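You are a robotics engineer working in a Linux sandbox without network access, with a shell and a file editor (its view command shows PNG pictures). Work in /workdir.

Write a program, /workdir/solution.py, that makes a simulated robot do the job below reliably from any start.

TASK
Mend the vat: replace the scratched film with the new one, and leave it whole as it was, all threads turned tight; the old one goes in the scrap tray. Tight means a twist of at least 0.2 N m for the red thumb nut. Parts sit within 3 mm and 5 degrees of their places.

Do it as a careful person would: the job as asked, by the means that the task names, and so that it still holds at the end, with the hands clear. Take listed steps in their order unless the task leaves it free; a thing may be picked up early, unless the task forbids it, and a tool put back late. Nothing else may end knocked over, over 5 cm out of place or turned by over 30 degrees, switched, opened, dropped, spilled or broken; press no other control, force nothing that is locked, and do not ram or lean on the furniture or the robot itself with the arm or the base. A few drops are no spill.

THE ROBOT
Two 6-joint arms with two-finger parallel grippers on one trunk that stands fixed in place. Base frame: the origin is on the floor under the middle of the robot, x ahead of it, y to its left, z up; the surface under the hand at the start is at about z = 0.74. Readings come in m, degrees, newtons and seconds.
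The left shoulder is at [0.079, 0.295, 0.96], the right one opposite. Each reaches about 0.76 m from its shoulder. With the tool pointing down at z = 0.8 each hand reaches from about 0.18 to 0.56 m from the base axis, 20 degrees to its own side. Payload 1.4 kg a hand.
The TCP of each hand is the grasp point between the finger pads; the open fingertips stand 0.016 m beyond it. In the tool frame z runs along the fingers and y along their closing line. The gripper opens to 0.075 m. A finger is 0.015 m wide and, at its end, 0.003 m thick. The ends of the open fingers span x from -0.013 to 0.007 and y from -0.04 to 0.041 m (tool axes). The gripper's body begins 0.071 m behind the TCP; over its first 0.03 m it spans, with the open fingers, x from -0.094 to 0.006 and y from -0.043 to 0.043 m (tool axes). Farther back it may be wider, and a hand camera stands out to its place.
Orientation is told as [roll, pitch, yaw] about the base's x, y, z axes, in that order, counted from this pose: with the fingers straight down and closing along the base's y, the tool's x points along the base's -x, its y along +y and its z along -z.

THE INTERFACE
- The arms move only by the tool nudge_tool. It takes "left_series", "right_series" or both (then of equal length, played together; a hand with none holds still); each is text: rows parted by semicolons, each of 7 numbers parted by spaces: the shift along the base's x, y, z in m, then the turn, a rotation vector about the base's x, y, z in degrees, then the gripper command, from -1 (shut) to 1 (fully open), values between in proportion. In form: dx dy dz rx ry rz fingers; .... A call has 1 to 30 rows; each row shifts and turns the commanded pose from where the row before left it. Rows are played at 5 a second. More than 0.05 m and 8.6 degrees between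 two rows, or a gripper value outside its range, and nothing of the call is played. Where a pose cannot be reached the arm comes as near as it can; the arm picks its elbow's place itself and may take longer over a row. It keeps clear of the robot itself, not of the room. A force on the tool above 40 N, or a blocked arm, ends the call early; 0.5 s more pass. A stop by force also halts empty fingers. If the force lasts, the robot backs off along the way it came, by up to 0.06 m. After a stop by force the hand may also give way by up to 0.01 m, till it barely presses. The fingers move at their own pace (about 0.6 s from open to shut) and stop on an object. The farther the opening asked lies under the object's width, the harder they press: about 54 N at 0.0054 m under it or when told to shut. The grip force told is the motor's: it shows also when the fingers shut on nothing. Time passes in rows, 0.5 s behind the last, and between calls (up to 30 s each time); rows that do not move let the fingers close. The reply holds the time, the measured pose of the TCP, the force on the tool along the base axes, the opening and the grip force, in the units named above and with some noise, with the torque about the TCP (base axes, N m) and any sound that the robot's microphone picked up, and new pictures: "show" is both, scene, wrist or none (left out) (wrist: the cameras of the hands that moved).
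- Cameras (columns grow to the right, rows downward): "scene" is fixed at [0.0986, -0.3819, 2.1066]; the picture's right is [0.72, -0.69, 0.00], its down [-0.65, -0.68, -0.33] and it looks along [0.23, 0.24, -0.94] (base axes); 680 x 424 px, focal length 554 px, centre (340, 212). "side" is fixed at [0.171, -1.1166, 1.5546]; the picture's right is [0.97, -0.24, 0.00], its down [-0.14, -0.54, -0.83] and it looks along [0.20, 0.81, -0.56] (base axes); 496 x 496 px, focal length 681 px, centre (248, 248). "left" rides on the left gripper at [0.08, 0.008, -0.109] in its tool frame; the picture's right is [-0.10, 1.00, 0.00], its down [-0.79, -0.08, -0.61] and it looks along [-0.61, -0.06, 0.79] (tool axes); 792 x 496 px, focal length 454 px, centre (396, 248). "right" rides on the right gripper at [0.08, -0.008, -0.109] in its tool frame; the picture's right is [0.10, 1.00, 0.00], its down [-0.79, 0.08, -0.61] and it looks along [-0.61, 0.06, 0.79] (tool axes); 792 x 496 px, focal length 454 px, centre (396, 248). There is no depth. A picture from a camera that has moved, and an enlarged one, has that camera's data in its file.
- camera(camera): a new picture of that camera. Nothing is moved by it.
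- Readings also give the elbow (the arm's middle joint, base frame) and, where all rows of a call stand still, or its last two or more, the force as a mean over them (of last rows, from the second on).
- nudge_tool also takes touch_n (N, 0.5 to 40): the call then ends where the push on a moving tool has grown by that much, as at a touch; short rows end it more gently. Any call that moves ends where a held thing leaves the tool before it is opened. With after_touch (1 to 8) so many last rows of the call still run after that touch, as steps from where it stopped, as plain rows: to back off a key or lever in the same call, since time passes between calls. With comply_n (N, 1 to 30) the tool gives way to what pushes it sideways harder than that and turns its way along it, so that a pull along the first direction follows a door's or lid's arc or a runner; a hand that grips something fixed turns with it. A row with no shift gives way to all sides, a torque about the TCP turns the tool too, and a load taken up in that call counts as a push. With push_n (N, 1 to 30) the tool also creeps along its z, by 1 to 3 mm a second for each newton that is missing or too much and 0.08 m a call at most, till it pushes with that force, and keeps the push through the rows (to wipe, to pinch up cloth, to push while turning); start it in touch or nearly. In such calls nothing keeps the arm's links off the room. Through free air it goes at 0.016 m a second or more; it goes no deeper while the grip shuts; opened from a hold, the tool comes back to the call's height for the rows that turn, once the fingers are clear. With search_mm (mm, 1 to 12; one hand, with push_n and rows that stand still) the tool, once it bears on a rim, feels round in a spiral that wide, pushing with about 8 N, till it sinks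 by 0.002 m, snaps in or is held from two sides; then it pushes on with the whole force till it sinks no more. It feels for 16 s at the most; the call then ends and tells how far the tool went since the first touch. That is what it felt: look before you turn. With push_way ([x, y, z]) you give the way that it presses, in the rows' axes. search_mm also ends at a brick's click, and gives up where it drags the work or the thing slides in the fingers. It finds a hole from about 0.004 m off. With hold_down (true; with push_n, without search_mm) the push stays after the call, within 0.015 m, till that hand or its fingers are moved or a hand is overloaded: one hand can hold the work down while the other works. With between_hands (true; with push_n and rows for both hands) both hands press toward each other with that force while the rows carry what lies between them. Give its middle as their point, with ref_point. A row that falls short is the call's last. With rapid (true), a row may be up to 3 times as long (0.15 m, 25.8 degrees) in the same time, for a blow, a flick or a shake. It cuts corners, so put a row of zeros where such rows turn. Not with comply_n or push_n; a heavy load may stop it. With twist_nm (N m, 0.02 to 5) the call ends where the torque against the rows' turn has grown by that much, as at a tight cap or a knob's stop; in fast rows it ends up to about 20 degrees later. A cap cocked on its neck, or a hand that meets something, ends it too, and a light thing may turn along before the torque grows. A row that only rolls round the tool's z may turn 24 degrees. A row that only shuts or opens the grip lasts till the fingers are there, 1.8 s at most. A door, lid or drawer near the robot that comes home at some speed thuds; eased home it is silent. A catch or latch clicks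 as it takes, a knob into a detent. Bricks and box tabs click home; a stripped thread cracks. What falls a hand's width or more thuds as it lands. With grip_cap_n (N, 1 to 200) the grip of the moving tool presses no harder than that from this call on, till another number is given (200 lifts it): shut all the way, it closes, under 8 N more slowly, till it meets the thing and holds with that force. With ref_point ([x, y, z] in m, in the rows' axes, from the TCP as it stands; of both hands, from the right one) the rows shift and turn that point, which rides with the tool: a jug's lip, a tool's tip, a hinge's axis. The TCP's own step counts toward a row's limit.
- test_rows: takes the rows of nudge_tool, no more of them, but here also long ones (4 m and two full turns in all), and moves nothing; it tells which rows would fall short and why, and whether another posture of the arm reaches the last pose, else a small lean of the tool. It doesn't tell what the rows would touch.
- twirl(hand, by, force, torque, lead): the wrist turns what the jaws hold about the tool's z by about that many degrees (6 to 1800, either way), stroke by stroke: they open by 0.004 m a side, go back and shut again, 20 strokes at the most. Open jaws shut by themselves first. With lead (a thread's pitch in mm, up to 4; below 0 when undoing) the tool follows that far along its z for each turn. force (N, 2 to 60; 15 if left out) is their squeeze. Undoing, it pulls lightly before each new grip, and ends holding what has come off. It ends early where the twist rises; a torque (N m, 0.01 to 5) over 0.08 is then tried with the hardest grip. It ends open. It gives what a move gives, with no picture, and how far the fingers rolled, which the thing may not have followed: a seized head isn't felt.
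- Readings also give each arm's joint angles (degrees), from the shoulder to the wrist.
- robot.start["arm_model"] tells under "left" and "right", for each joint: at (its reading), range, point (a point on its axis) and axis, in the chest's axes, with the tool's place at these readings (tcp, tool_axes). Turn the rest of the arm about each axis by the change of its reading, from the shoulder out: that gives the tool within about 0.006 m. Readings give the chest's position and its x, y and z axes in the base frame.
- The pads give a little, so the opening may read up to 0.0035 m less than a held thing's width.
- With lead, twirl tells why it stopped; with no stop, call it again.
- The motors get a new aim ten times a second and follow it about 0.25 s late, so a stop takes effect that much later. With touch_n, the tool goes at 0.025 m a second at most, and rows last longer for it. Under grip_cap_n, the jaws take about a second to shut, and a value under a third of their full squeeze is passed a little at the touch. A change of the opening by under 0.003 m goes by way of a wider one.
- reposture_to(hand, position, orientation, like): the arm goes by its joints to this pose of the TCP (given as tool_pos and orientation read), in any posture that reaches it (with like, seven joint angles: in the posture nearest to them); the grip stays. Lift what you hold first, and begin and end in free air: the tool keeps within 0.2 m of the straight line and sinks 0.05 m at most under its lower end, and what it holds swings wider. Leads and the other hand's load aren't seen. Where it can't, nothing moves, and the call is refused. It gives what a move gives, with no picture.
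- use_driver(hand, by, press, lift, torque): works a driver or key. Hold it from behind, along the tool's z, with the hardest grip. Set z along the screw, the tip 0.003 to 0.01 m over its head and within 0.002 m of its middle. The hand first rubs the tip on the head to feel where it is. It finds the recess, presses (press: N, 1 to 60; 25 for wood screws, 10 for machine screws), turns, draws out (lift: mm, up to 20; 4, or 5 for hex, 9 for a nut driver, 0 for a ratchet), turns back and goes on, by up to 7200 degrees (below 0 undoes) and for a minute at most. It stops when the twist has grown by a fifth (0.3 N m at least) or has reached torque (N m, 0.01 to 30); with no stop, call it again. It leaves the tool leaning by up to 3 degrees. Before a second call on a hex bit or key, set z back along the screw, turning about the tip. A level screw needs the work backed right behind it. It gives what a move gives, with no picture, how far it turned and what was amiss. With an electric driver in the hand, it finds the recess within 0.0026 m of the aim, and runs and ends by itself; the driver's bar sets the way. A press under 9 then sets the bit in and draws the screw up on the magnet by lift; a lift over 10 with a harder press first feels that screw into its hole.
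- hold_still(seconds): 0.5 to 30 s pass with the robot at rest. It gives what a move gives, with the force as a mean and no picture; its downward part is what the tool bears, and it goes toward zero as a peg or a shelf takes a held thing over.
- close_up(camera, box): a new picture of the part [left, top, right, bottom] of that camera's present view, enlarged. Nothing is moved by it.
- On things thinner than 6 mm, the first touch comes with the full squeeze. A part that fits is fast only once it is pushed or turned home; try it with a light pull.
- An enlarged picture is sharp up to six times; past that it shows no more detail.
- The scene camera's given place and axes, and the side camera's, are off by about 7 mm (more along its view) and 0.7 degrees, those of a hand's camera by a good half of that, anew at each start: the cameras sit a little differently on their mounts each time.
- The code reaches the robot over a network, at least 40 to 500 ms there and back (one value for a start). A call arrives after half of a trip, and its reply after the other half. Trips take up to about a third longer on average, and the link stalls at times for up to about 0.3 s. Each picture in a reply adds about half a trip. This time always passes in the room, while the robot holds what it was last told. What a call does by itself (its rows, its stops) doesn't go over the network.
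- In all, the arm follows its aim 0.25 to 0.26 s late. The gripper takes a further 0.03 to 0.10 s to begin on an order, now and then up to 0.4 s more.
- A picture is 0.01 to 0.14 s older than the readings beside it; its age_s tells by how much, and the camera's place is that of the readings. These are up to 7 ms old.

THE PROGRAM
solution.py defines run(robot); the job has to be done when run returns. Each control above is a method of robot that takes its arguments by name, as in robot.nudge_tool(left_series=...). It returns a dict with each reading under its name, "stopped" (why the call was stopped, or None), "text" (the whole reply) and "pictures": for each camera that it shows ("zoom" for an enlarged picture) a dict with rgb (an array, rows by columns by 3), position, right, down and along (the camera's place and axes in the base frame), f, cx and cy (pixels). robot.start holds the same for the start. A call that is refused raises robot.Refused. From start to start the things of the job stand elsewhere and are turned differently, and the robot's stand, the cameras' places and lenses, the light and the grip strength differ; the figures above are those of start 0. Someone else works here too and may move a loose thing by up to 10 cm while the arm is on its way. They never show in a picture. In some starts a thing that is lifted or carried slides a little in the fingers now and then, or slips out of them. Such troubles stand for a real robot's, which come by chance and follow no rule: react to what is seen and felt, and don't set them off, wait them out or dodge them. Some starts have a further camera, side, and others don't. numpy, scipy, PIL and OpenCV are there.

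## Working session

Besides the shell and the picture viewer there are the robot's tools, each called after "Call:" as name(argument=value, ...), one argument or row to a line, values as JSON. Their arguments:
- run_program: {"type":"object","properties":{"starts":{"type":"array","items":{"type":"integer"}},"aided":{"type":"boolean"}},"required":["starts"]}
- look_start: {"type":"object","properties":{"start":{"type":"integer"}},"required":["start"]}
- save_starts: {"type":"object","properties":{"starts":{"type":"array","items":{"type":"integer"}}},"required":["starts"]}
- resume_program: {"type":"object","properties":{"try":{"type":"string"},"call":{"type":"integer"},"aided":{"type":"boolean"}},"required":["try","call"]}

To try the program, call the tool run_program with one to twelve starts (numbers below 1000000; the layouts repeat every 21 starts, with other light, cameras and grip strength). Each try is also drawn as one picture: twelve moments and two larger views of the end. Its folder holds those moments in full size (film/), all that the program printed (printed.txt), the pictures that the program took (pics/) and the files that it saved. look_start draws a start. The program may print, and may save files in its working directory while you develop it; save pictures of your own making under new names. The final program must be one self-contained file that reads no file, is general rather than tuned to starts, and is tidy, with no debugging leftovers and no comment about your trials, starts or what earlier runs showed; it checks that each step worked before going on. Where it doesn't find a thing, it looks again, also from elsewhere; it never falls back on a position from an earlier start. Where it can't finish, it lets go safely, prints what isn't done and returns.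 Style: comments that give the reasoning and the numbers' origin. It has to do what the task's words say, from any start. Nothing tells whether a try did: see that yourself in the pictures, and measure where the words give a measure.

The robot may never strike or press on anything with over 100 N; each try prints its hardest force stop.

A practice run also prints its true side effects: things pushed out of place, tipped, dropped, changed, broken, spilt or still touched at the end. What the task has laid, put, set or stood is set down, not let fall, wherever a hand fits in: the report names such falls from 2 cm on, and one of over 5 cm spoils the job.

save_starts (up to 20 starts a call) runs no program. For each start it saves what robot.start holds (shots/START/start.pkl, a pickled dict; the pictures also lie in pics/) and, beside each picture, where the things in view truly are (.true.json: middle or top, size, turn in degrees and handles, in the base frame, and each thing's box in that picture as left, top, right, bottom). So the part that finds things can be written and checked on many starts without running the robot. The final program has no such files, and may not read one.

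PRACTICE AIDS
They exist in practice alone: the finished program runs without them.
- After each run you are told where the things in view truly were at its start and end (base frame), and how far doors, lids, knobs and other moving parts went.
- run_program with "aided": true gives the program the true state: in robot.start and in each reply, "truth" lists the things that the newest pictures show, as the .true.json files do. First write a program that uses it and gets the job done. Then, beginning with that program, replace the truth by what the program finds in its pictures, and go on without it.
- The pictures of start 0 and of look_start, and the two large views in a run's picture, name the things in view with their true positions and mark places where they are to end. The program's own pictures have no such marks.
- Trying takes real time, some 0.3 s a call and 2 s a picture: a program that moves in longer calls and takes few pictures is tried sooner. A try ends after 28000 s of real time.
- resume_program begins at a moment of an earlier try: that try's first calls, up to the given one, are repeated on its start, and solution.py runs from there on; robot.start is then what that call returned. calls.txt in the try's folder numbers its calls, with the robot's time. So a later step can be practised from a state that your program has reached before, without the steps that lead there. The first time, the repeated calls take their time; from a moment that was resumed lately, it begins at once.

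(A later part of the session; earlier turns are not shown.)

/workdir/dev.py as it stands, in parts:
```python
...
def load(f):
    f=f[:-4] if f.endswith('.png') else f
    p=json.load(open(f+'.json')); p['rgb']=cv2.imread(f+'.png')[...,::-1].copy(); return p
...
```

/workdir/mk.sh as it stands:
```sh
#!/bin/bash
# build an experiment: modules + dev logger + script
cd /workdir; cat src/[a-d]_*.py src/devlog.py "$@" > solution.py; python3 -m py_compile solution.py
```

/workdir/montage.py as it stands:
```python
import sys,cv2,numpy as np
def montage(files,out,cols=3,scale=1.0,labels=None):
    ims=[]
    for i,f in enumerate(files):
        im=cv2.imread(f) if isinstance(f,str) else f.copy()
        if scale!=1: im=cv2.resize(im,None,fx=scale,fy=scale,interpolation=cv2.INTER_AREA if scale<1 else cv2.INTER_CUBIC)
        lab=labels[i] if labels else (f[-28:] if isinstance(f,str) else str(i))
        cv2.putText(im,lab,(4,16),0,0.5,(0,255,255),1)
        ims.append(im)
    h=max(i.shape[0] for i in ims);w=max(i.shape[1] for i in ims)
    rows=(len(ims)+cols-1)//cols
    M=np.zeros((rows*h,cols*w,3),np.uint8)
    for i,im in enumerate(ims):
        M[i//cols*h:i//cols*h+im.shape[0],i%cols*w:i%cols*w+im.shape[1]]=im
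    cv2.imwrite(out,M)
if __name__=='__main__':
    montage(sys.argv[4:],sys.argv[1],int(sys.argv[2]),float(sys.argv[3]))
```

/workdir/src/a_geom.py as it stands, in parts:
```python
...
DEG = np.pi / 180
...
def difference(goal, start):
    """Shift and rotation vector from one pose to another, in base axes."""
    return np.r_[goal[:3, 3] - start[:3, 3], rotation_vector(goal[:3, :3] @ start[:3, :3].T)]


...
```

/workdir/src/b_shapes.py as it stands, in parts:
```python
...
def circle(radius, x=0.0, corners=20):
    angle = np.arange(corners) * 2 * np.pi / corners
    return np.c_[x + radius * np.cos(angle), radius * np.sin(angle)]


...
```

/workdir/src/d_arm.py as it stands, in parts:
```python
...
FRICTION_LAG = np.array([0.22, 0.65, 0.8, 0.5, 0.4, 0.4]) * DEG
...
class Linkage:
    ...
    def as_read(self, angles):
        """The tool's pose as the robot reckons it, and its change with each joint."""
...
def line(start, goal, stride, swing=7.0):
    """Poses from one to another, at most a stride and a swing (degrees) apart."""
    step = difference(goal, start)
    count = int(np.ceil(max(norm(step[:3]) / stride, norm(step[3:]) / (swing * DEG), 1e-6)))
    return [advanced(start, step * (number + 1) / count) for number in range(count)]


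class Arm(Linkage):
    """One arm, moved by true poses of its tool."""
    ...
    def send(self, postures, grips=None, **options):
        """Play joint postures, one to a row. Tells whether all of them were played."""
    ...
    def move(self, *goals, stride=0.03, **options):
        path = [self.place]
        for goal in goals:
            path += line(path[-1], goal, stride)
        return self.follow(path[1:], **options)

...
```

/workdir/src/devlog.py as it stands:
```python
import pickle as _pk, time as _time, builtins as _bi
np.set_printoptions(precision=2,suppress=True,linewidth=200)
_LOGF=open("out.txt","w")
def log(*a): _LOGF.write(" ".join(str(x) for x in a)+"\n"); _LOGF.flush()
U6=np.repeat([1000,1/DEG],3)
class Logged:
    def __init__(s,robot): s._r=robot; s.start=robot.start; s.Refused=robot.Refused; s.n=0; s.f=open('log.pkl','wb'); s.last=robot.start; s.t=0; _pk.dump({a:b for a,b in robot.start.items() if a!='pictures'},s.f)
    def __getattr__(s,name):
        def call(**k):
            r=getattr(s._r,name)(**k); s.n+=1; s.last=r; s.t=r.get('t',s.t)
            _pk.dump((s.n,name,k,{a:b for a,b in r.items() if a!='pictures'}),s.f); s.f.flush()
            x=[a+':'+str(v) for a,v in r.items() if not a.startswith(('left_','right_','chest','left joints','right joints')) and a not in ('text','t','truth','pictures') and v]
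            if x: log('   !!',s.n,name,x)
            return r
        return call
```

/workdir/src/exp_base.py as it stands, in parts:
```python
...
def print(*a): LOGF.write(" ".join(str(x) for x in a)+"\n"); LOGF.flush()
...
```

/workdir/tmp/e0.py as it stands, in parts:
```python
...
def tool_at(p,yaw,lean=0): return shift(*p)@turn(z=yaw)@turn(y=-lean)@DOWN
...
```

```bash
cd /workdir; cat $(ls -d runs/* | tail -1)/out.txt | cut -c1-260 | head -90
```

```text
--- (0.42, 0.15, 0.86) 0.3 4 1
it [-2.5   1.26 -5.46  0.42  0.26 -0.15] [ 0.1   0.19  1.03  0.81  0.27 -0.1 ]
it [ 0.6  -0.33  0.74 -0.18  0.06  0.17] [-0.07  0.08 -0.29 -0.2  -0.17  0.12]
it [-0.9  -0.14  0.15 -0.09  0.02  0.18] [ 0.02 -0.18  0.25  0.08 -0.05  0.22]
it [ 0.59 -0.64 -1.07  0.13  0.05  0.22] [ 0.09  0.33 -0.26 -0.03  0.15  0.28]
hold [ 0.59 -0.74 -1.08  0.13  0.05  0.12] [ 0.1   0.34 -0.27 -0.03  0.14  0.2 ]
dn [ 0.19 -0.53 -1.58  0.17  0.14  0.22] [ 0.09  0.37 -0.2  -0.03  0.15  0.29]
dn [ 0.08 -0.13 -0.49  0.13  0.05  0.22] [ 0.05  0.15 -0.12 -0.07  0.15  0.24]
--- (0.42, 0.15, 0.86) 0.3 4 0.5
it [-2.99  0.56 -3.25  0.17  0.45  0.1 ] [0.08 0.06 0.7  0.26 0.02 0.18]
it [ 0.49 -0.43 -3.69  0.2   0.24  0.02] [ 0.07  0.66 -0.15  0.21  0.11  0.07]
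it [-0.3   1.17  2.67 -0.06 -0.2   0.1 ] [-0.13 -0.53  0.18 -0.14  0.01 -0.04]
it [ 0.49 -0.33  0.24 -0.21 -0.04 -0.14] [-0.06  0.   -0.06  0.06 -0.22 -0.16]
hold [ 0.99 -0.43  0.74 -0.25 -0.13 -0.04] [-0.07 -0.02 -0.15  0.05 -0.2  -0.07]
dn [ 0.18 -1.33 -0.27 -0.12 -0.07 -0.22] [ 0.13  0.07 -0.04  0.14 -0.1  -0.07]
dn [ 0.86 -0.62  0.01 -0.06 -0.19 -0.1 ] [ 0.04  0.03 -0.06  0.18  0.01 -0.06]
--- (0.42, 0.15, 0.86) 0.3 8 0.5
it [-3.08  1.76 -5.77  0.37  0.7   0.32] [-0.05  0.4   0.77  0.37  0.11  0.26]
it [ 0.89 -1.13  1.34 -0.   -0.32  0.02] [ 0.15 -0.1  -0.16  0.03  0.15  0.14]
it [-0.2   0.37 -0.56 -0.24  0.18 -0.15] [-0.16  0.04  0.07  0.03 -0.34 -0.25]
it [ 0.2   0.46 -0.76  0.32 -0.02  0.05] [ 0.05  0.15 -0.05 -0.01  0.31  0.05]
hold [ 0.3   0.46 -0.67  0.31 -0.02  0.05] [ 0.05  0.16 -0.09 -0.04  0.31  0.05]
dn [-0.81  0.36 -1.06  0.32 -0.02  0.05] [ 0.12 -0.01  0.27  0.16  0.32  0.12]
dn [ 0.08  0.47 -1.69  0.17  0.15  0.12] [-0.03  0.28 -0.03  0.05  0.11  0.07]
--- (0.42, 0.15, 0.86) 0.3 4 0
it [-0.9   1.57 -2.76 -0.02  0.21  0.48] [-0.22  0.07  0.55  0.44 -0.05  0.28]
it [-0.39 -0.74 -0.06  0.07  0.18 -0.2 ] [ 0.12  0.16 -0.23 -0.26 -0.01 -0.07]
it [-0.9   1.16 -2.36  0.16  0.14  0.02] [-0.06  0.08  0.44  0.33  0.09 -0.06]
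it [-0.41 -1.14  0.25 -0.03 -0.1  -0.2 ] [ 0.18 -0.1   0.1   0.1   0.01 -0.02]
hold [-0.31 -1.14  0.25 -0.03 -0.1  -0.2 ] [ 0.18 -0.08  0.07  0.09  0.01 -0.02]
dn [ 1.17 -1.73  0.12 -0.19 -0.25 -0.02] [ 0.13  0.08 -0.16  0.23 -0.06  0.12]
dn [-0.53 -1.83 -0.69  0.01 -0.01 -0.  ] [0.27 0.09 0.02 0.11 0.06 0.27]
--- (0.36, 0.2, 0.86) 0.3 4 1
it [-3.43  2.2  -6.77  0.49  0.67  0.2 ] [-0.02  0.61  0.97  0.75  0.15  0.18]
it [-0.25  0.21  0.59 -0.21 -0.22  0.1 ] [-0.07 -0.35  0.29  0.23 -0.09  0.03]
it [ 0.75 -0.29 -0.84 -0.01 -0.02 -0.1 ] [-0.    0.21 -0.08  0.15  0.   -0.1 ]
it [ 0.27 -0.2  -0.15  0.19  0.18  0.2 ] [ 0.05  0.32 -0.38 -0.3   0.09  0.25]
hold [ 0.17 -0.2  -0.15  0.29  0.18  0.2 ] [ 0.1   0.35 -0.39 -0.33  0.18  0.3 ]
dn [-0.54 -0.1   0.65  0.19  0.18  0.2 ] [ 0.09  0.1  -0.26 -0.41  0.09  0.29]
dn [-0.75  0.01  1.84  0.19  0.18  0.2 ] [ 0.09 -0.07 -0.33 -0.65  0.09  0.29]
--- (0.36, 0.2, 0.86) 0.3 4 0.5
it [-3.72  1.8  -5.86  0.19  0.77  0.4 ] [-0.11  0.47  0.87  0.56 -0.17  0.29]
it [ 0.46  1.11  0.28  0.19 -0.22  0.1 ] [-0.08 -0.1   0.11  0.12  0.27  0.02]
it [ 0.57 -1.    0.56 -0.21  0.18 -0.3 ] [-0.    0.14 -0.37 -0.31 -0.26 -0.3 ]
it [-1.34  0.2  -0.53  0.19  0.08  0.  ] [ 0.14 -0.06  0.25  0.04  0.14  0.14]
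hold [-1.24  0.1  -0.42  0.19 -0.02  0.  ] [ 0.17 -0.12  0.31  0.12  0.18  0.17]
dn [ 0.15  0.11 -0.75  0.29 -0.12  0.1 ] [0.12 0.14 0.05 0.17 0.32 0.22]
dn [-0.07  0.92 -0.16  0.19 -0.11  0.3 ] [-0.04 -0.03  0.12  0.11  0.23  0.26]
--- (0.36, 0.2, 0.86) 0.3 8 0.5
it [-3.52  2.6  -4.95  0.29  0.58  0.4 ] [-0.16  0.24  0.97  0.57  0.01  0.24]
it [-0.14  0.3  -2.56  0.39  0.18 -0.2 ] [ 0.11  0.47  0.07  0.21  0.28 -0.09]
it [ 0.06 -0.39  1.59 -0.41 -0.02  0.2 ] [-0.13 -0.27 -0.11 -0.18 -0.36  0.07]
it [ 0.06  1.51 -0.93  0.09 -0.02  0.  ] [-0.19 -0.    0.26  0.23  0.09 -0.19]
hold [ 0.16  1.41 -0.93  0.09 -0.02  0.  ] [-0.19  0.02  0.22  0.22  0.09 -0.19]
dn [ 0.25  1.51 -1.25  0.29 -0.02  0.  ] [-0.12  0.15  0.16  0.2   0.27 -0.12]
dn [ 0.53  1.42  0.05  0.19 -0.21 -0.  ] [-0.13 -0.1   0.17  0.18  0.27 -0.13]
--- (0.36, 0.2, 0.86) 0.3 4 0
it [-2.23  3.21 -4.75  0.19  0.48  0.2 ] [-0.36  0.26  0.88  0.62 -0.03 -0.16]
it [-1.13 -1.31 -1.04  0.09  0.28  0.  ] [ 0.27  0.26 -0.07 -0.11 -0.04  0.27]
it [ 0.45  0.81 -0.42 -0.01 -0.22  0.1 ] [-0.12 -0.1   0.24  0.34  0.09 -0.02]
it [ 0.37  0.91  1.08 -0.21 -0.02 -0.1 ] [-0.25 -0.23  0.   -0.12 -0.18 -0.35]
hold [ 0.37  0.91  1.08 -0.11 -0.02 -0.1 ] [-0.21 -0.19 -0.03 -0.16 -0.09 -0.31]
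dn [ 1.16  0.11  3.17 -0.11 -0.02 -0.  ] [-0.15 -0.16 -0.6  -0.7  -0.09 -0.15]
dn [ 0.24  0.42  1.35 -0.01 -0.02  0.1 ] [-0.09 -0.13 -0.17 -0.28  0.    0.01]
```

```bash
cd /workdir && sed -n 36,104p runs/004_start8/out.txt | sed -E 's/ +/ /g; s/ o 0.*//; s/l t [0-9.]+ //' | cut -c1-120
```

```text
sed: can't read runs/004_start8/out.txt: No such file or directory
```

```bash
cd /workdir && cat > tmp/e1.py <<'EOF'
def run(robot):
    robot=Logged(robot); L=Arm(robot,'left')
    T=tool_at((.42,.15,.88),-20,10); L.move(T); q=L.wanted; s=np.array([1,1,1,-1,1,1])
    for d in np.r_[np.arange(0,2.51,.1),np.arange(2.4,-1.01,-.1)]:
        L.send([q+d*DEG*s]); log('%.1f'%d,(L.angles-q)/DEG*s,difference(L.place,T)[:3]*1000)
    for rep in range(8):
        L.send([q-2*DEG*s]*2+list(np.linspace(q-DEG*s,q,4))); log('rep',(L.angles-q)/DEG*s,difference(L.place,T)[:3]*1000)
    for rep in range(6):
        L.send([q+FRICTION_LAG*a*(-1)**i for i,a in enumerate(np.linspace(1.6,0,14))]); log('dither',(L.angles-q)/DEG*s,difference(L.place,T)[:3]*1000)
EOF
./mk.sh tmp/e0.py tmp/e1.py
```

```text
(no output)
```

Call:
run_program(
  starts=[8],
  aided=true,
)

```text
start 8: the program ran to its end; ended at 83 s after 76 calls; force stops 0; side effects: none; picture: runs/010_start8/film.png
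truly, at the start (base frame, m): vat bottom frame middle [0.49, 0.101, 0.774], turned -74.0 degrees; new film middle [0.294, 0.333, 0.745], turned -83.0 degrees; sealing ring middle [0.49, 0.101, 0.765], turned -74.0 degrees; vat wall middle [0.49, 0.101, 0.784], turned -74.0 degrees; red thumb nut middle [0.463, 0.199, 0.805], turned -74.0 degrees; red thumb nut middle [0.518, 0.002, 0.805], turned -74.0 degrees; scratched film middle [0.49, 0.101, 0.755], turned -74.0 degrees; scrap tray top [0.409, -0.209, 0.744], turned -100.0 degrees; scrap tray middle [0.409, -0.209, 0.752], turned -100.0 degrees; vat leaflet middle [0.726, 0.012, 0.873], turned -85.0 degrees
truly, at the end (base frame, m): vat bottom frame middle [0.49, 0.101, 0.774], turned -74.0 degrees; new film middle [0.294, 0.333, 0.745], turned -83.0 degrees; sealing ring middle [0.49, 0.101, 0.765], turned -74.0 degrees; vat wall middle [0.49, 0.101, 0.784], turned -74.0 degrees; red thumb nut middle [0.463, 0.199, 0.805], turned -74.0 degrees; red thumb nut middle [0.518, 0.002, 0.805], turned -74.0 degrees; scratched film middle [0.49, 0.101, 0.755], turned -74.0 degrees; scrap tray top [0.409, -0.209, 0.744], turned -100.0 degrees; scrap tray middle [0.409, -0.209, 0.752], turned -100.0 degrees; vat leaflet middle [0.726, 0.012, 0.873], turned -85.0 degrees
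```

```bash
cd /workdir; cat $(ls -d runs/* | tail -1)/out.txt | sed -E 's/ +/ /g' | cut -c1-260 | head -90
```

```text
0.0 [-0.33 0.37 -0.68 -0.49 -0.08 -0.42] [1.87 1.74 0.5 ]
0.1 [-0.31 0.33 -0.34 -0.19 -0.07 -0.41] [ 1.37 1.84 -0.7 ]
0.2 [-0.23 0.33 -0.25 -0.1 -0.06 -0.32] [ 1.07 1.34 -1.1 ]
0.3 [ 0.08 0.32 -0.13 -0.1 0.16 -0.22] [-0.13 0.13 -1.5 ]
0.4 [ 0.19 0.32 -0.13 -0.1 0.09 -0.01] [-0.53 -0.87 -1.5 ]
0.5 [ 0.21 0.34 -0.03 0.03 0.08 -0.09] [-0.63 -0.97 -2.1 ]
0.6 [0.35 0.4 0.17 0.26 0.37 0.44] [-0.93 -1.37 -3.3 ]
0.7 [0.47 0.39 0.49 0.58 0.29 0.56] [-1.74 -2.27 -4.6 ]
0.8 [0.56 0.56 0.45 0.6 0.49 0.56] [-1.74 -2.38 -5.51]
0.9 [0.67 0.69 0.75 0.82 0.58 0.57] [-2.73 -2.48 -7.61]
1.0 [0.67 0.73 0.7 0.82 0.48 0.56] [-2.63 -2.78 -7.72]
1.1 [0.76 0.64 1.05 1.18 0.5 0.66] [-3.14 -3.28 -8.61]
1.2 [0.99 1.15 0.98 0.99 0.97 0.69] [ -4.33 -2.99 -11.53]
1.3 [1.15 1.15 1.04 1.05 0.99 0.85] [ -4.83 -3.99 -11.83]
1.4 [1.16 1.38 1.09 1.12 1.13 1.16] [ -5.12 -3.8 -13.54]
1.5 [1.24 1.39 1.09 1.33 1.15 1.23] [ -4.54 -4.59 -13.65]
1.6 [1.33 1.34 1.59 1.67 1.16 1.32] [ -5.93 -4.7 -15.34]
1.7 [1.46 1.44 1.66 1.73 1.24 1.25] [ -6.43 -5.1 -16.25]
1.8 [1.67 1.45 1.85 1.83 1.27 1.46] [ -7.63 -6.2 -17.15]
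1.9 [1.62 1.39 2.05 2.06 1.27 1.42] [ -7.54 -5.9 -17.54]
2.0 [1.79 1.81 1.98 1.98 1.69 1.79] [ -8.23 -5.81 -19.96]
2.1 [1.78 1.87 2.02 2.08 1.71 1.88] [ -8.13 -5.81 -20.57]
2.2 [1.98 2.04 1.96 2.07 1.91 1.97] [ -8.43 -6.51 -21.37]
2.3 [2.19 1.99 2.11 2.16 2.03 2.08] [ -9.23 -7.42 -21.67]
2.4 [2.15 2.06 2.22 2.34 2.02 2.05] [ -9.14 -7.22 -22.58]
2.5 [2.27 2.01 2.76 2.62 2.12 2.17] [-11.03 -7.02 -24.47]
2.4 [2.17 2.28 2.56 2.5 2.09 2.06] [-10.63 -6.42 -25.38]
2.3 [2.11 2.27 2.34 2.26 2.1 2.11] [-10.22 -6.22 -24.38]
2.2 [2.05 2.25 2.35 2.25 2.1 2.15] [-10.12 -5.82 -24.28]
2.1 [2.07 2.32 1.85 1.82 2.11 2.16] [ -9.32 -6.32 -22.69]
2.0 [2.02 2.29 1.81 1.75 2.1 2.12] [ -9.22 -6.02 -22.28]
1.9 [1.89 2.24 1.87 1.88 1.9 2.08] [ -8.82 -5.82 -22.28]
1.8 [1.86 2.25 1.86 1.78 1.91 2.16] [ -9.12 -5.52 -22.28]
1.7 [1.74 2.31 1.63 1.51 1.88 2.04] [ -8.71 -4.82 -21.69]
1.6 [1.69 2.28 1.46 1.41 1.88 1.99] [ -8.01 -4.72 -20.78]
1.5 [1.78 1.8 1.54 1.82 1.8 1.67] [ -6.34 -6.11 -18.07]
1.4 [1.43 1.72 1.56 1.69 1.47 1.52] [ -6.23 -4.5 -17.66]
1.3 [1.45 1.77 1.51 1.59 1.57 1.55] [ -6.43 -4.3 -17.76]
1.2 [1.31 1.83 1.16 1.2 1.54 1.41] [ -5.82 -3.51 -16.67]
1.1 [1.28 1.84 0.69 0.84 1.54 1.37] [ -4.72 -3.7 -14.77]
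1.0 [1.03 1.34 0.94 1.02 1.08 1.42] [ -4.43 -3.49 -12.64]
0.9 [0.89 1.39 0.86 1. 1.15 1.28] [ -3.73 -2.39 -12.65]
0.8 [0.87 1.35 0.91 1. 1.15 1.26] [ -3.82 -2.19 -12.54]
0.7 [0.83 1.25 0.96 0.86 1.14 1.23] [ -4.42 -1.69 -12.14]
0.6 [0.59 1.05 0.69 0.73 0.57 0.68] [-3.12 -1.78 -9.73]
0.5 [0.51 1.05 0.63 0.66 0.56 0.6 ] [-2.82 -1.28 -9.43]
0.4 [0.49 0.98 0.26 0.22 0.56 0.59] [-2.52 -1.28 -7.43]
0.3 [0.46 0.93 0.14 0.06 0.55 0.56] [-2.41 -1.08 -6.62]
0.2 [ 0.31 0.94 0.09 -0.09 0.52 0.41] [-2.31 0.02 -6.42]
0.1 [0.33 0.37 0.49 0.45 0.58 0.52] [-1.53 -0.37 -4.5 ]
-0.0 [0.21 0.4 0.29 0.27 0.58 0.5 ] [-0.93 0.23 -3.8 ]
-0.1 [-0.09 -0.02 0.26 0.16 0. 0.01] [-0.43 0.84 -0.98]
-0.2 [-0.17 -0.08 0.33 0.07 -0.03 -0.17] [-0.82 1.64 -0.88]
-0.3 [-0.16 -0.1 -0.02 -0.21 0.08 -0.16] [-0.03 1.54 0.72]
-0.4 [-0.27 -0.03 -0.43 -0.45 0.06 -0.26] [1.27 1.84 2.02]
-0.5 [-0.25 -0.03 -0.78 -0.7 0.07 -0.25] [1.97 1.44 3.52]
-0.6 [-0.33 0.05 -1.04 -0.98 0.05 -0.33] [2.27 1.94 4.11]
-0.7 [-0.54 -0.27 -0.84 -0.67 -0.44 -0.34] [2.86 1.75 5.33]
-0.8 [-0.62 -0.26 -0.92 -0.85 -0.46 -0.42] [2.77 2.35 5.63]
-0.9 [-0.64 -0.44 -0.86 -0.97 -0.46 -0.44] [2.27 2.75 6.54]
-1.0 [-0.64 -0.4 -1.36 -1.33 -0.46 -0.44] [3.27 2.35 8.43]
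rep [-0.14 -0.39 -0.12 -0.08 -0.28 -0.54] [0.96 0.25 3.03]
rep [-0.07 -0.29 0.11 0.15 -0.21 -0.17] [ 0.36 -0.16 1.43]
rep [-0.04 -0.37 0.15 0.1 -0.02 -0.24] [0.26 0.34 1.73]
rep [-0.09 -0.21 -0.28 -0.35 -0.42 -0.19] [ 0.07 -0.56 2.53]
rep [-0.15 -0.3 -0.25 -0.21 -0.64 -0.35] [ 0.56 -0.85 3.03]
rep [ 0.02 0.03 -0.24 -0.27 -0.38 0.12] [-0.43 -1.26 0.82]
rep [ 0.04 -0.36 0.15 0.11 -0.13 -0.26] [-0.04 -0.46 1.73]
rep [ 0.16 -0.18 -0.17 -0.04 -0.02 -0.24] [ 0.56 -1.26 1.92]
dither [-0. 0.15 0.1 0.08 -0.2 -0. ] [-0.63 -0.36 -1.39]
dither [0.01 0.01 0.15 0.07 0.14 0.21] [-0.43 0.33 -0.68]
dither [ 0.05 -0.07 0.17 0.22 0.02 0.05] [-0.04 -0.36 -0.28]
dither [ 0.1 0.17 -0.1 0.19 0.03 0.1 ] [ 0.76 -1.06 -0.69]
dither [ 0.2 0.21 -0.16 0.16 0.05 0.19] [ 0.65 -1.76 -0.7 ]
dither [ 0.24 -0.07 0.07 0.22 0.14 0.13] [ 0.06 -1.46 0.12]
```

```bash
cd /workdir && cat > tmp/e1.py <<'EOF'
def run(robot):
    robot=Logged(robot); L=Arm(robot,'left'); rg=np.random.default_rng(0); D=[]
    T=tool_at((.42,.15,.90),-60,10); L.move(T); q=L.wanted
    for mask in ([0,0,0,1,1,1],[1,1,0,0,0,0],[0,0,1,0,0,0],[1,1,1,1,1,1]):
      for i in range(30):
        q0=L.angles; d=rg.uniform(.3,1.3,6)*DEG*np.where(q0>q,-1,1)*mask; P0=L.as_read(q0)[0]
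        L.send([q0,q0+d]); D.append((mask,d,L.angles-q0,difference(L.as_read(L.angles)[0],L.as_read(q0+d)[0])))
    _pk.dump(D,open('D.pkl','wb'))
EOF
./mk.sh tmp/e0.py tmp/e1.py
```

```text
(no output)
```

Call:
run_program(
  starts=[8,9],
  aided=true,
)

```text
start 8: the program ran to its end; ended at 120 s after 121 calls; force stops 0; side effects: none; picture: runs/011_start8/film.png
truly, at the start (base frame, m): vat bottom frame middle [0.49, 0.101, 0.774], turned -74.0 degrees; new film middle [0.294, 0.333, 0.745], turned -83.0 degrees; sealing ring middle [0.49, 0.101, 0.765], turned -74.0 degrees; vat wall middle [0.49, 0.101, 0.784], turned -74.0 degrees; red thumb nut middle [0.463, 0.199, 0.805], turned -74.0 degrees; red thumb nut middle [0.518, 0.002, 0.805], turned -74.0 degrees; scratched film middle [0.49, 0.101, 0.755], turned -74.0 degrees; scrap tray top [0.409, -0.209, 0.744], turned -100.0 degrees; scrap tray middle [0.409, -0.209, 0.752], turned -100.0 degrees; vat leaflet middle [0.726, 0.012, 0.873], turned -85.0 degrees
truly, at the end (base frame, m): vat bottom frame middle [0.49, 0.101, 0.774], turned -74.0 degrees; new film middle [0.294, 0.333, 0.745], turned -83.0 degrees; sealing ring middle [0.49, 0.101, 0.765], turned -74.0 degrees; vat wall middle [0.49, 0.101, 0.784], turned -74.0 degrees; red thumb nut middle [0.463, 0.199, 0.805], turned -74.0 degrees; red thumb nut middle [0.518, 0.002, 0.805], turned -74.0 degrees; scratched film middle [0.49, 0.101, 0.755], turned -74.0 degrees; scrap tray top [0.409, -0.209, 0.744], turned -100.0 degrees; scrap tray middle [0.409, -0.209, 0.752], turned -100.0 degrees; vat leaflet middle [0.726, 0.012, 0.873], turned -85.0 degrees

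start 9: the program ran to its end; ended at 120 s after 121 calls; force stops 0; side effects: none; picture: runs/011_start9/film.png
truly, at the start (base frame, m): vat bottom frame middle [0.418, 0.117, 0.774], turned -110.0 degrees; new film middle [0.337, 0.336, 0.745], turned -79.0 degrees; sealing ring middle [0.418, 0.117, 0.765], turned -110.0 degrees; vat wall middle [0.418, 0.117, 0.784], turned -110.0 degrees; red thumb nut middle [0.454, 0.212, 0.805], turned -110.0 degrees; red thumb nut middle [0.382, 0.021, 0.805], turned -110.0 degrees; scratched film middle [0.418, 0.117, 0.755], turned -110.0 degrees; scrap tray top [0.391, -0.204, 0.744], turned -107.0 degrees; scrap tray middle [0.391, -0.204, 0.752], turned -107.0 degrees; vat leaflet middle [0.676, 0.118, 0.873], turned -90.0 degrees
truly, at the end (base frame, m): vat bottom frame middle [0.418, 0.117, 0.774], turned -110.0 degrees; new film middle [0.337, 0.336, 0.745], turned -79.0 degrees; sealing ring middle [0.418, 0.117, 0.765], turned -110.0 degrees; vat wall middle [0.418, 0.117, 0.784], turned -110.0 degrees; red thumb nut middle [0.454, 0.212, 0.805], turned -110.0 degrees; red thumb nut middle [0.382, 0.021, 0.805], turned -110.0 degrees; scratched film middle [0.418, 0.117, 0.755], turned -110.0 degrees; scrap tray top [0.391, -0.204, 0.744], turned -107.0 degrees; vat leaflet middle [0.676, 0.118, 0.873], turned -90.0 degrees; scrap tray middle [0.391, -0.204, 0.752], turned -107.0 degrees
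```

```bash
cd /workdir && cat > tmp/plot.py <<'EOF'
import cv2,numpy as np
def scatter(sets,xr,yr,title='',W=400,H=300,grid=(.5,.25)):
    im=np.full((H,W,3),255,'uint8'); X=lambda x:int((x-xr[0])/(xr[1]-xr[0])*W); Y=lambda y:int(H-(y-yr[0])/(yr[1]-yr[0])*H)
    for x in np.arange(np.ceil(xr[0]/grid[0]),xr[1]/grid[0])*grid[0]: cv2.line(im,(X(x),0),(X(x),H),(0,0,0) if abs(x)<1e-9 else (220,220,220))
    for y in np.arange(np.ceil(yr[0]/grid[1]),yr[1]/grid[1])*grid[1]: cv2.line(im,(0,Y(y)),(W,Y(y)),(0,0,0) if abs(y)<1e-9 else (220,220,220))
    for (x,y),c in zip(sets,[(0,0,255),(255,0,0),(0,170,255),(0,170,0),(200,0,200),(0,0,0)]):
        for a,b in zip(x,y): cv2.circle(im,(X(a),Y(b)),2,c,-1)
    cv2.putText(im,title,(5,15),0,.5,(0,0,0)); return im
EOF
python3 - <<'EOF'
exec(open('dev.py').read()); exec(open('tmp/plot.py').read())
DD=[pickle.load(open(f'runs/011_start{s}/D.pkl','rb')) for s in (8,9)]
ims=[]
for j in range(6):
    sets=[]
    for allj in (0,1):
      for D in DD:
        E=[d for d in D if d[0][j] and (sum(d[0])==6)==allj]; sets.append(([d[1][j]/DEG for d in E],[(d[2][j]-d[1][j])/DEG for d in E]))
    ims.append(scatter(sets,(-1.4,1.4),(-.9,.9),f'J{j+1} err vs step'))
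montage(ims,'tmp/m1.png',3,1)
EOF
```

```text
(no output)
```

View /workdir/tmp/m1.png

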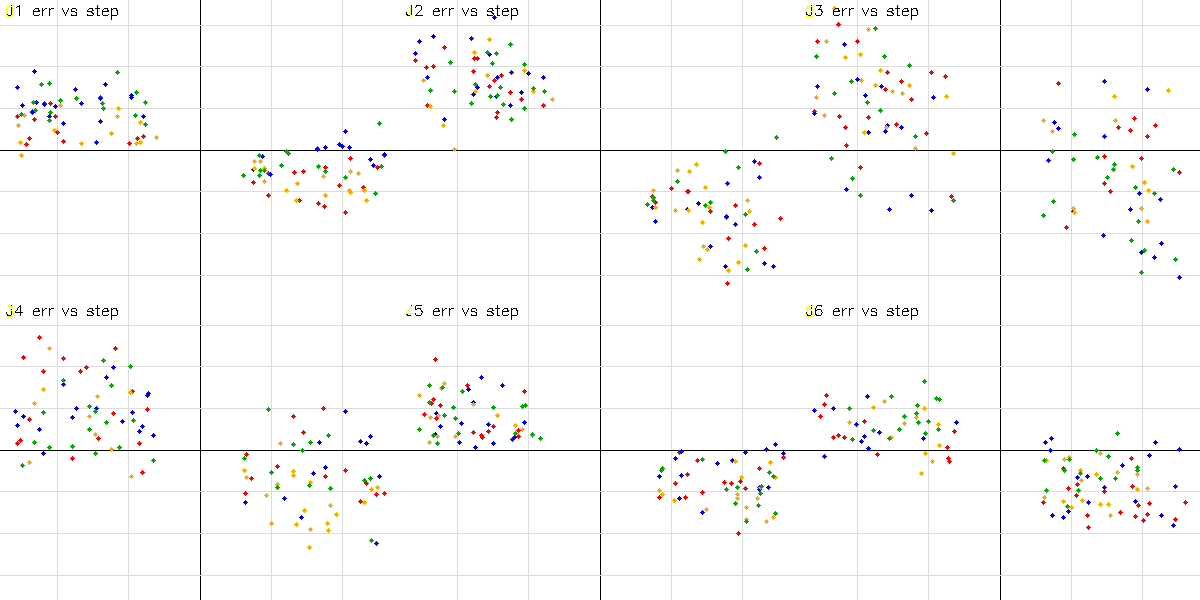

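```bash
cd /workdir && python3 - <<'EOF'
exec(open('dev.py').read())
D=pickle.load(open(f'runs/011_start8/D.pkl','rb'))
for i in list(range(2,14))+list(range(62,74)):
    m,d,e,c=D[i]; print(d/DEG,(e-d)/DEG,c*np.repeat([1000,57.3],3))
for s in(8,9):
  D=pickle.load(open(f'runs/011_start{s}/D.pkl','rb'))
  for k in range(4):
    E=np.array([x[2]-x[1] for x in D[30*k:30*k+30]])/DEG; C=np.array([x[3] for x in D[30*k:30*k+30]])*np.repeat([1000,57.3],3); print(D[30*k][0],E.mean(0),E.std(0),C.std(0))
EOF
```

```text
[-0.   -0.   -0.   -0.48 -1.16  0.84] [ 0.06  0.06 -0.06  0.35  0.3  -0.38] [-0.72  1.07 -0.11  0.44  0.15 -0.4 ]
[-0.   -0.   -0.   -0.42  0.97  0.95] [-0.08 -0.01  0.05  0.04 -0.5  -0.4 ] [-0.47 -0.5  -0.21 -0.39  0.21 -0.38]
[-0.   -0.   -0.   -1.28  0.99 -0.95] [-0.01 -0.04  0.08  0.04 -0.19  0.17] [-0.78 -0.29 -0.14 -0.16  0.17  0.15]
[-0.   -0.   -0.    1.02 -0.83  0.61] [-0.19 -0.01  0.04 -0.12  0.08 -0.39] [ 1.16  1.38 -0.08  0.06 -0.18 -0.19]
[ 0.   -0.   -0.    0.66  0.87  0.62] [ 0.04  0.06 -0.05  0.2  -0.2  -0.46] [-0.63 -0.34 -0.2  -0.06  0.21 -0.52]
[ 0.   -0.   -0.   -1.19 -0.53  0.92] [ 0.09 -0.05  0.08  0.18  0.35 -0.05] [-0.82  0.83  0.07  0.41  0.04 -0.09]
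[-0.   -0.   -0.    0.54 -1.18 -0.36] [ 0.13 -0.05  0.   -0.1   0.28 -0.05] [ 0.45 -0.21  0.33  0.19 -0.25 -0.14]
[-0.   -0.   -0.   -1.1   0.53 -0.35] [-0.09  0.1  -0.07  0.47 -0.2  -0.07] [-1.53  0.75 -0.34  0.02  0.52 -0.01]
[-0.   -0.   -0.    0.88  0.6   0.97] [-0.18 -0.03  0.07 -0.16 -0.28 -0.33] [ 0.68  0.34 -0.15 -0.28 -0.05 -0.19]
[ 0.   -0.   -0.   -0.41 -0.93 -1.23] [ 0.09 -0.01  0.08 -0.13  0.39  0.27] [ 0.18  0.33 -0.24  0.31 -0.17  0.23]
[-0.   -0.   -0.    0.73  0.92  1.3 ] [ 0.06  0.04 -0.16  0.1  -0.2  -0.31] [ 0.11 -0.93  0.4  -0.17  0.02 -0.4 ]
[-0.   -0.   -0.   -0.8  -0.83 -1.09] [ 0.02  0.04 -0.3   0.49  0.09  0.08] [-0.56  0.29  1.09  0.17  0.19  0.06]
[0.   0.   0.94 0.   0.   0.  ] [-0.2  -0.07  0.19 -0.3  -0.18 -0.09] [ 0.72  0.66 -0.39 -0.23 -0.11  0.09]
[ 0.    0.   -0.34  0.    0.    0.  ] [-0.    0.09 -0.28  0.47  0.08  0.  ] [-0.51  0.5   0.62  0.18  0.23  0.02]
[ 0.    0.   -0.69  0.    0.    0.  ] [ 0.13  0.02  0.41 -0.1  -0.02  0.07] [-1.93 -0.2  -1.92  0.11  0.32 -0.06]
[0.   0.   0.99 0.   0.   0.  ] [-0.05 -0.14 -0.05 -0.17 -0.01 -0.03] [ 1.16 -0.14  1.08 -0.15 -0.32  0.03]
[ 0.    0.   -0.73  0.    0.    0.  ] [-0.06 -0.    0.15  0.16  0.05 -0.01] [-1.11  1.09 -0.65  0.17  0.26  0.06]
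[ 0.    0.   -0.62  0.    0.    0.  ] [-0.01  0.12  0.3  -0.15 -0.04 -0.06] [-0.91  0.36 -2.13  0.08  0.25 -0.06]
[0.   0.   1.26 0.   0.   0.  ] [-0.08 -0.12 -0.14  0.    0.   -0.09] [ 1.04  0.22  1.34 -0.09 -0.25 -0.01]
[ 0.    0.   -1.08  0.    0.    0.  ] [0.13 0.15 0.13 0.09 0.09 0.01] [-1.38 -0.1  -1.57  0.23  0.32 -0.11]
[ 0.    0.   -1.08  0.    0.    0.  ] [-0.01  0.03  0.03  0.14 -0.16  0.1 ] [-0.91 -0.11 -0.34 -0.08  0.26  0.08]
[0.   0.   0.41 0.   0.   0.  ] [-0.07  0.01  0.4  -0.3   0.14 -0.04] [-0.3   1.17 -1.79  0.18  0.04  0.06]
[0.   0.   1.03 0.   0.   0.  ] [-0.1  -0.1   0.08 -0.17 -0.12 -0.1 ] [ 0.57  0.19  0.28 -0.17 -0.14 -0.01]
[ 0.  0. -1.  0.  0.  0.] [ 0.02 -0.03  0.65 -0.21 -0.06  0.09] [-2.4   0.63 -2.63  0.1   0.41  0.06]
[0, 0, 0, 1, 1, 1] [-0.    0.02 -0.06  0.12  0.01 -0.14] [0.11 0.06 0.13 0.29 0.24 0.23] [0.7  1.07 0.42 0.24 0.22 0.25]
[1, 1, 0, 0, 0, 0] [-0.03  0.04  0.05  0.01  0.01 -0.04] [0.2  0.42 0.17 0.15 0.09 0.08] [0.72 1.23 2.66 0.18 0.37 0.19]
[0, 0, 1, 0, 0, 0] [-0.   -0.01  0.17 -0.06 -0.01 -0.01] [0.09 0.07 0.29 0.2  0.08 0.05] [1.21 0.62 1.26 0.14 0.24 0.08]
[1, 1, 1, 1, 1, 1] [-0.05 -0.11  0.2  -0.13 -0.06 -0.08] [0.17 0.41 0.33 0.29 0.25 0.2 ] [1.1  1.33 2.06 0.28 0.38 0.27]
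[0, 0, 0, 1, 1, 1] [ 0.02  0.    0.02  0.09  0.03 -0.06] [0.1  0.05 0.09 0.24 0.2  0.21] [0.83 0.92 0.4  0.2  0.21 0.22]
[1, 1, 0, 0, 0, 0] [ 0.15  0.09  0.07 -0.    0.03  0.03] [0.17 0.47 0.16 0.17 0.1  0.08] [0.81 1.1  2.75 0.16 0.46 0.2 ]
[0, 0, 1, 0, 0, 0] [ 0.03  0.02 -0.04  0.02  0.02 -0.02] [0.1  0.09 0.38 0.18 0.09 0.07] [1.46 0.76 1.47 0.14 0.28 0.09]
[1, 1, 1, 1, 1, 1] [ 0.11  0.12 -0.06  0.05  0.02  0.05] [0.21 0.38 0.37 0.23 0.24 0.19] [1.39 1.36 2.07 0.29 0.33 0.27]
```

```bash
cd /workdir && cat > tmp/e1.py <<'EOF'
def run(robot):
    L=Arm(robot,'left')
    T=tool_at((.42,.30,.90),0,0); L.move(T)
    P=lambda r:np.r_[np.array(r['left_tool_pos'])*1000,r['left_orientation']]
    def rows(*R): return robot.nudge_tool(left_series=';'.join(' '.join('%.6f'%x for x in r)+' 0 0 0 1' for r in R))
    f=lambda a:'(%.1f %.1f %.1f)'%tuple(a[:3])
    p0=P(robot.hold_still(seconds=2))
    for rep in range(3):
      for sg in (1,-1):
        log('step',f(P(rows((0,.005*sg,0)))-p0),'hold',*[f(P(robot.hold_still(seconds=.5))-p0) for _ in range(3)],'zero',*[f(P(rows((0,0,0)))-p0) for _ in range(3)],'tiny',*[f(P(rows((0,1e-5,0),(0,-1e-5,0)))-p0) for _ in range(3)])
    log('long zero',*[f(P(rows(*[(0,0,0)]*12))-p0) for _ in range(6)])
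    for ax in range(3):
      for sg in (1,-1): log('ramp .3',ax,*[f(P(rows(np.eye(3)[ax]*.0003*sg))-p0) for _ in range(16)])
EOF
./mk.sh tmp/e0.py tmp/e1.py
```

```text
(no output)
```

Call:
run_program(
  starts=[8],
  aided=true,
)

```text
start 8: the program ran to its end; ended at 150 s after 164 calls; force stops 0; side effects: none; picture: runs/012_start8/film.png
truly, at the start (base frame, m): vat bottom frame middle [0.49, 0.101, 0.774], turned -74.0 degrees; new film middle [0.294, 0.333, 0.745], turned -83.0 degrees; sealing ring middle [0.49, 0.101, 0.765], turned -74.0 degrees; vat wall middle [0.49, 0.101, 0.784], turned -74.0 degrees; red thumb nut middle [0.463, 0.199, 0.805], turned -74.0 degrees; red thumb nut middle [0.518, 0.002, 0.805], turned -74.0 degrees; scratched film middle [0.49, 0.101, 0.755], turned -74.0 degrees; scrap tray top [0.409, -0.209, 0.744], turned -100.0 degrees; scrap tray middle [0.409, -0.209, 0.752], turned -100.0 degrees; vat leaflet middle [0.726, 0.012, 0.873], turned -85.0 degrees
truly, at the end (base frame, m): vat bottom frame middle [0.49, 0.101, 0.774], turned -74.0 degrees; new film middle [0.294, 0.333, 0.745], turned -83.0 degrees; sealing ring middle [0.49, 0.101, 0.765], turned -74.0 degrees; vat wall middle [0.49, 0.101, 0.784], turned -74.0 degrees; red thumb nut middle [0.463, 0.199, 0.805], turned -74.0 degrees; red thumb nut middle [0.518, 0.002, 0.805], turned -74.0 degrees; scratched film middle [0.49, 0.101, 0.755], turned -74.0 degrees; scrap tray top [0.409, -0.209, 0.744], turned -100.0 degrees; scrap tray middle [0.409, -0.209, 0.752], turned -100.0 degrees; square keep middle [0.53, 0.63, 0.777], turned -84.0 degrees; vat leaflet middle [0.726, 0.012, 0.873], turned -85.0 degrees
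```

```bash
cd /workdir; cat $(ls -d runs/* | tail -1)/out.txt | sed -E 's/ +/ /g' | head -90
```

```text
step (-1.3 2.9 -1.2) hold (-1.3 2.8 -1.2) (-1.3 2.8 -1.2) (-1.3 2.9 -1.2) zero (-1.3 2.9 -1.2) (-1.4 3.1 -1.2) (-1.3 3.1 -1.1) tiny (-1.3 3.1 -1.1) (-1.3 3.1 -1.1) (-1.3 3.1 -1.1)
step (-1.7 0.6 -1.7) hold (-1.7 0.6 -1.6) (-1.7 0.6 -1.6) (-1.7 0.5 -1.6) zero (-1.7 0.5 -1.6) (-1.7 0.5 -1.6) (-1.7 0.5 -1.6) tiny (-1.7 0.5 -1.6) (-1.7 0.4 -1.6) (-1.7 0.4 -1.6)
step (-1.7 2.8 -1.6) hold (-1.7 2.6 -1.6) (-1.7 2.7 -1.6) (-1.7 2.7 -1.6) zero (-1.8 2.7 -1.5) (-1.8 2.7 -1.5) (-1.8 2.8 -1.5) tiny (-1.8 2.8 -1.5) (-1.8 2.8 -1.5) (-1.8 2.8 -1.5)
step (-2.2 0.5 -1.8) hold (-2.2 0.5 -1.8) (-2.2 0.4 -1.8) (-2.2 0.4 -1.8) zero (-2.3 0.4 -1.8) (-2.3 0.4 -1.8) (-2.3 0.4 -1.8) tiny (-2.3 0.3 -1.8) (-2.3 0.3 -1.8) (-2.3 0.3 -1.8)
step (-2.3 2.7 -1.8) hold (-2.3 2.6 -1.8) (-2.3 2.7 -1.8) (-2.3 2.7 -1.8) zero (-2.3 2.7 -1.8) (-2.3 2.7 -1.8) (-2.3 2.8 -1.8) tiny (-2.3 2.8 -1.8) (-2.3 2.8 -1.8) (-2.3 2.8 -1.8)
step (-2.3 0.0 -1.7) hold (-2.2 -0.4 -1.6) (-2.2 -0.4 -1.6) (-2.2 -0.4 -1.6) zero (-2.2 -0.4 -1.6) (-2.2 -0.4 -1.6) (-2.2 -0.5 -1.6) tiny (-2.2 -0.5 -1.6) (-2.2 -0.5 -1.6) (-2.2 -0.5 -1.5)
long zero (-2.2 -0.6 -1.7) (-2.2 -0.6 -1.7) (-2.1 -0.7 -1.7) (-2.1 -0.7 -1.6) (-2.1 -0.8 -1.6) (-2.1 -0.8 -1.6)
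ramp .3 0 (-2.1 -0.8 -1.6) (-1.9 -1.0 -1.6) (-1.8 -0.9 -1.7) (-1.8 -0.9 -1.7) (-1.7 -0.9 -1.7) (-1.2 -0.8 -1.2) (-1.1 -0.8 -1.1) (-0.2 -1.2 -0.5) (-0.2 -1.2 -0.5) (0.7 -0.9 0.1) (0.7 -0.9 0.2) (0.7 -1.0 0.2) (0.7 -1.0 0.2) (1.8 -1.5 0.4) (1.8 -1.3 0.2) (1.8 -1.3 0.2)
ramp .3 0 (1.9 -1.3 0.2) (1.9 -1.3 0.2) (1.8 -1.5 0.2) (1.8 -1.3 0.2) (1.7 -1.3 0.1) (1.7 -1.3 0.1) (1.7 -1.3 0.1) (0.4 -1.2 -0.8) (0.4 -1.2 -0.8) (0.4 -1.2 -0.8) (-0.5 -1.3 -1.8) (-1.3 -1.1 -1.9) (-1.3 -1.1 -1.9) (-1.3 -1.1 -1.9) (-2.1 -1.7 -2.6) (-2.1 -1.7 -2.6)
ramp .3 1 (-3.1 -1.3 -2.7) (-3.0 -0.9 -2.8) (-3.0 -0.9 -2.8) (-3.0 0.0 -2.8) (-3.1 -0.9 -2.5) (-3.1 -0.9 -2.5) (-2.9 -0.8 -2.6) (-3.0 0.2 -2.7) (-3.0 0.1 -2.8) (-3.0 0.1 -2.8) (-3.0 0.1 -2.8) (-3.0 0.1 -2.8) (-2.8 0.7 -2.7) (-2.8 0.6 -2.7) (-2.5 1.3 -2.3) (-2.5 1.3 -2.3)
ramp .3 1 (-2.5 1.3 -2.3) (-2.5 1.3 -2.3) (-2.4 1.1 -2.3) (-2.5 -0.1 -2.0) (-2.3 0.8 -1.8) (-2.4 0.7 -1.8) (-2.4 0.7 -1.8) (-2.4 0.7 -1.8) (-2.2 0.1 -1.8) (-2.2 0.1 -1.8) (-2.2 0.1 -1.8) (-2.2 -0.1 -1.8) (-2.2 -0.1 -1.8) (-2.2 -0.2 -1.8) (-2.2 -0.6 -1.6) (-2.2 -0.4 -1.6)
ramp .3 2 (-2.4 -0.4 -1.5) (-2.4 -0.4 -1.5) (-2.3 -1.1 -1.5) (-2.3 -1.1 -1.4) (-2.3 -1.1 -1.4) (-2.7 -1.1 -1.1) (-3.0 -1.0 -1.0) (-2.9 -1.0 -1.1) (-3.0 0.1 -0.8) (-3.0 -0.9 -0.5) (-3.0 -0.9 -0.4) (-2.9 -0.9 -0.4) (-2.9 -0.9 -0.4) (-2.7 -0.7 1.0) (-2.7 -1.0 1.1) (-2.6 -1.0 1.1)
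ramp .3 2 (-2.6 -1.0 1.1) (-2.6 -1.0 1.1) (-2.6 -1.0 1.1) (-2.6 -1.0 1.1) (-2.4 -1.1 1.1) (-2.4 -1.1 1.1) (-2.4 -1.1 1.1) (-2.4 -1.1 1.1) (-1.8 -1.4 0.5) (-1.9 -1.4 0.5) (-1.9 -1.4 0.5) (-1.8 -0.9 0.4) (-2.5 -1.0 -0.4) (-2.6 -1.0 -0.4) (-2.2 -1.2 -0.5) (-2.2 -1.2 -0.5)
```

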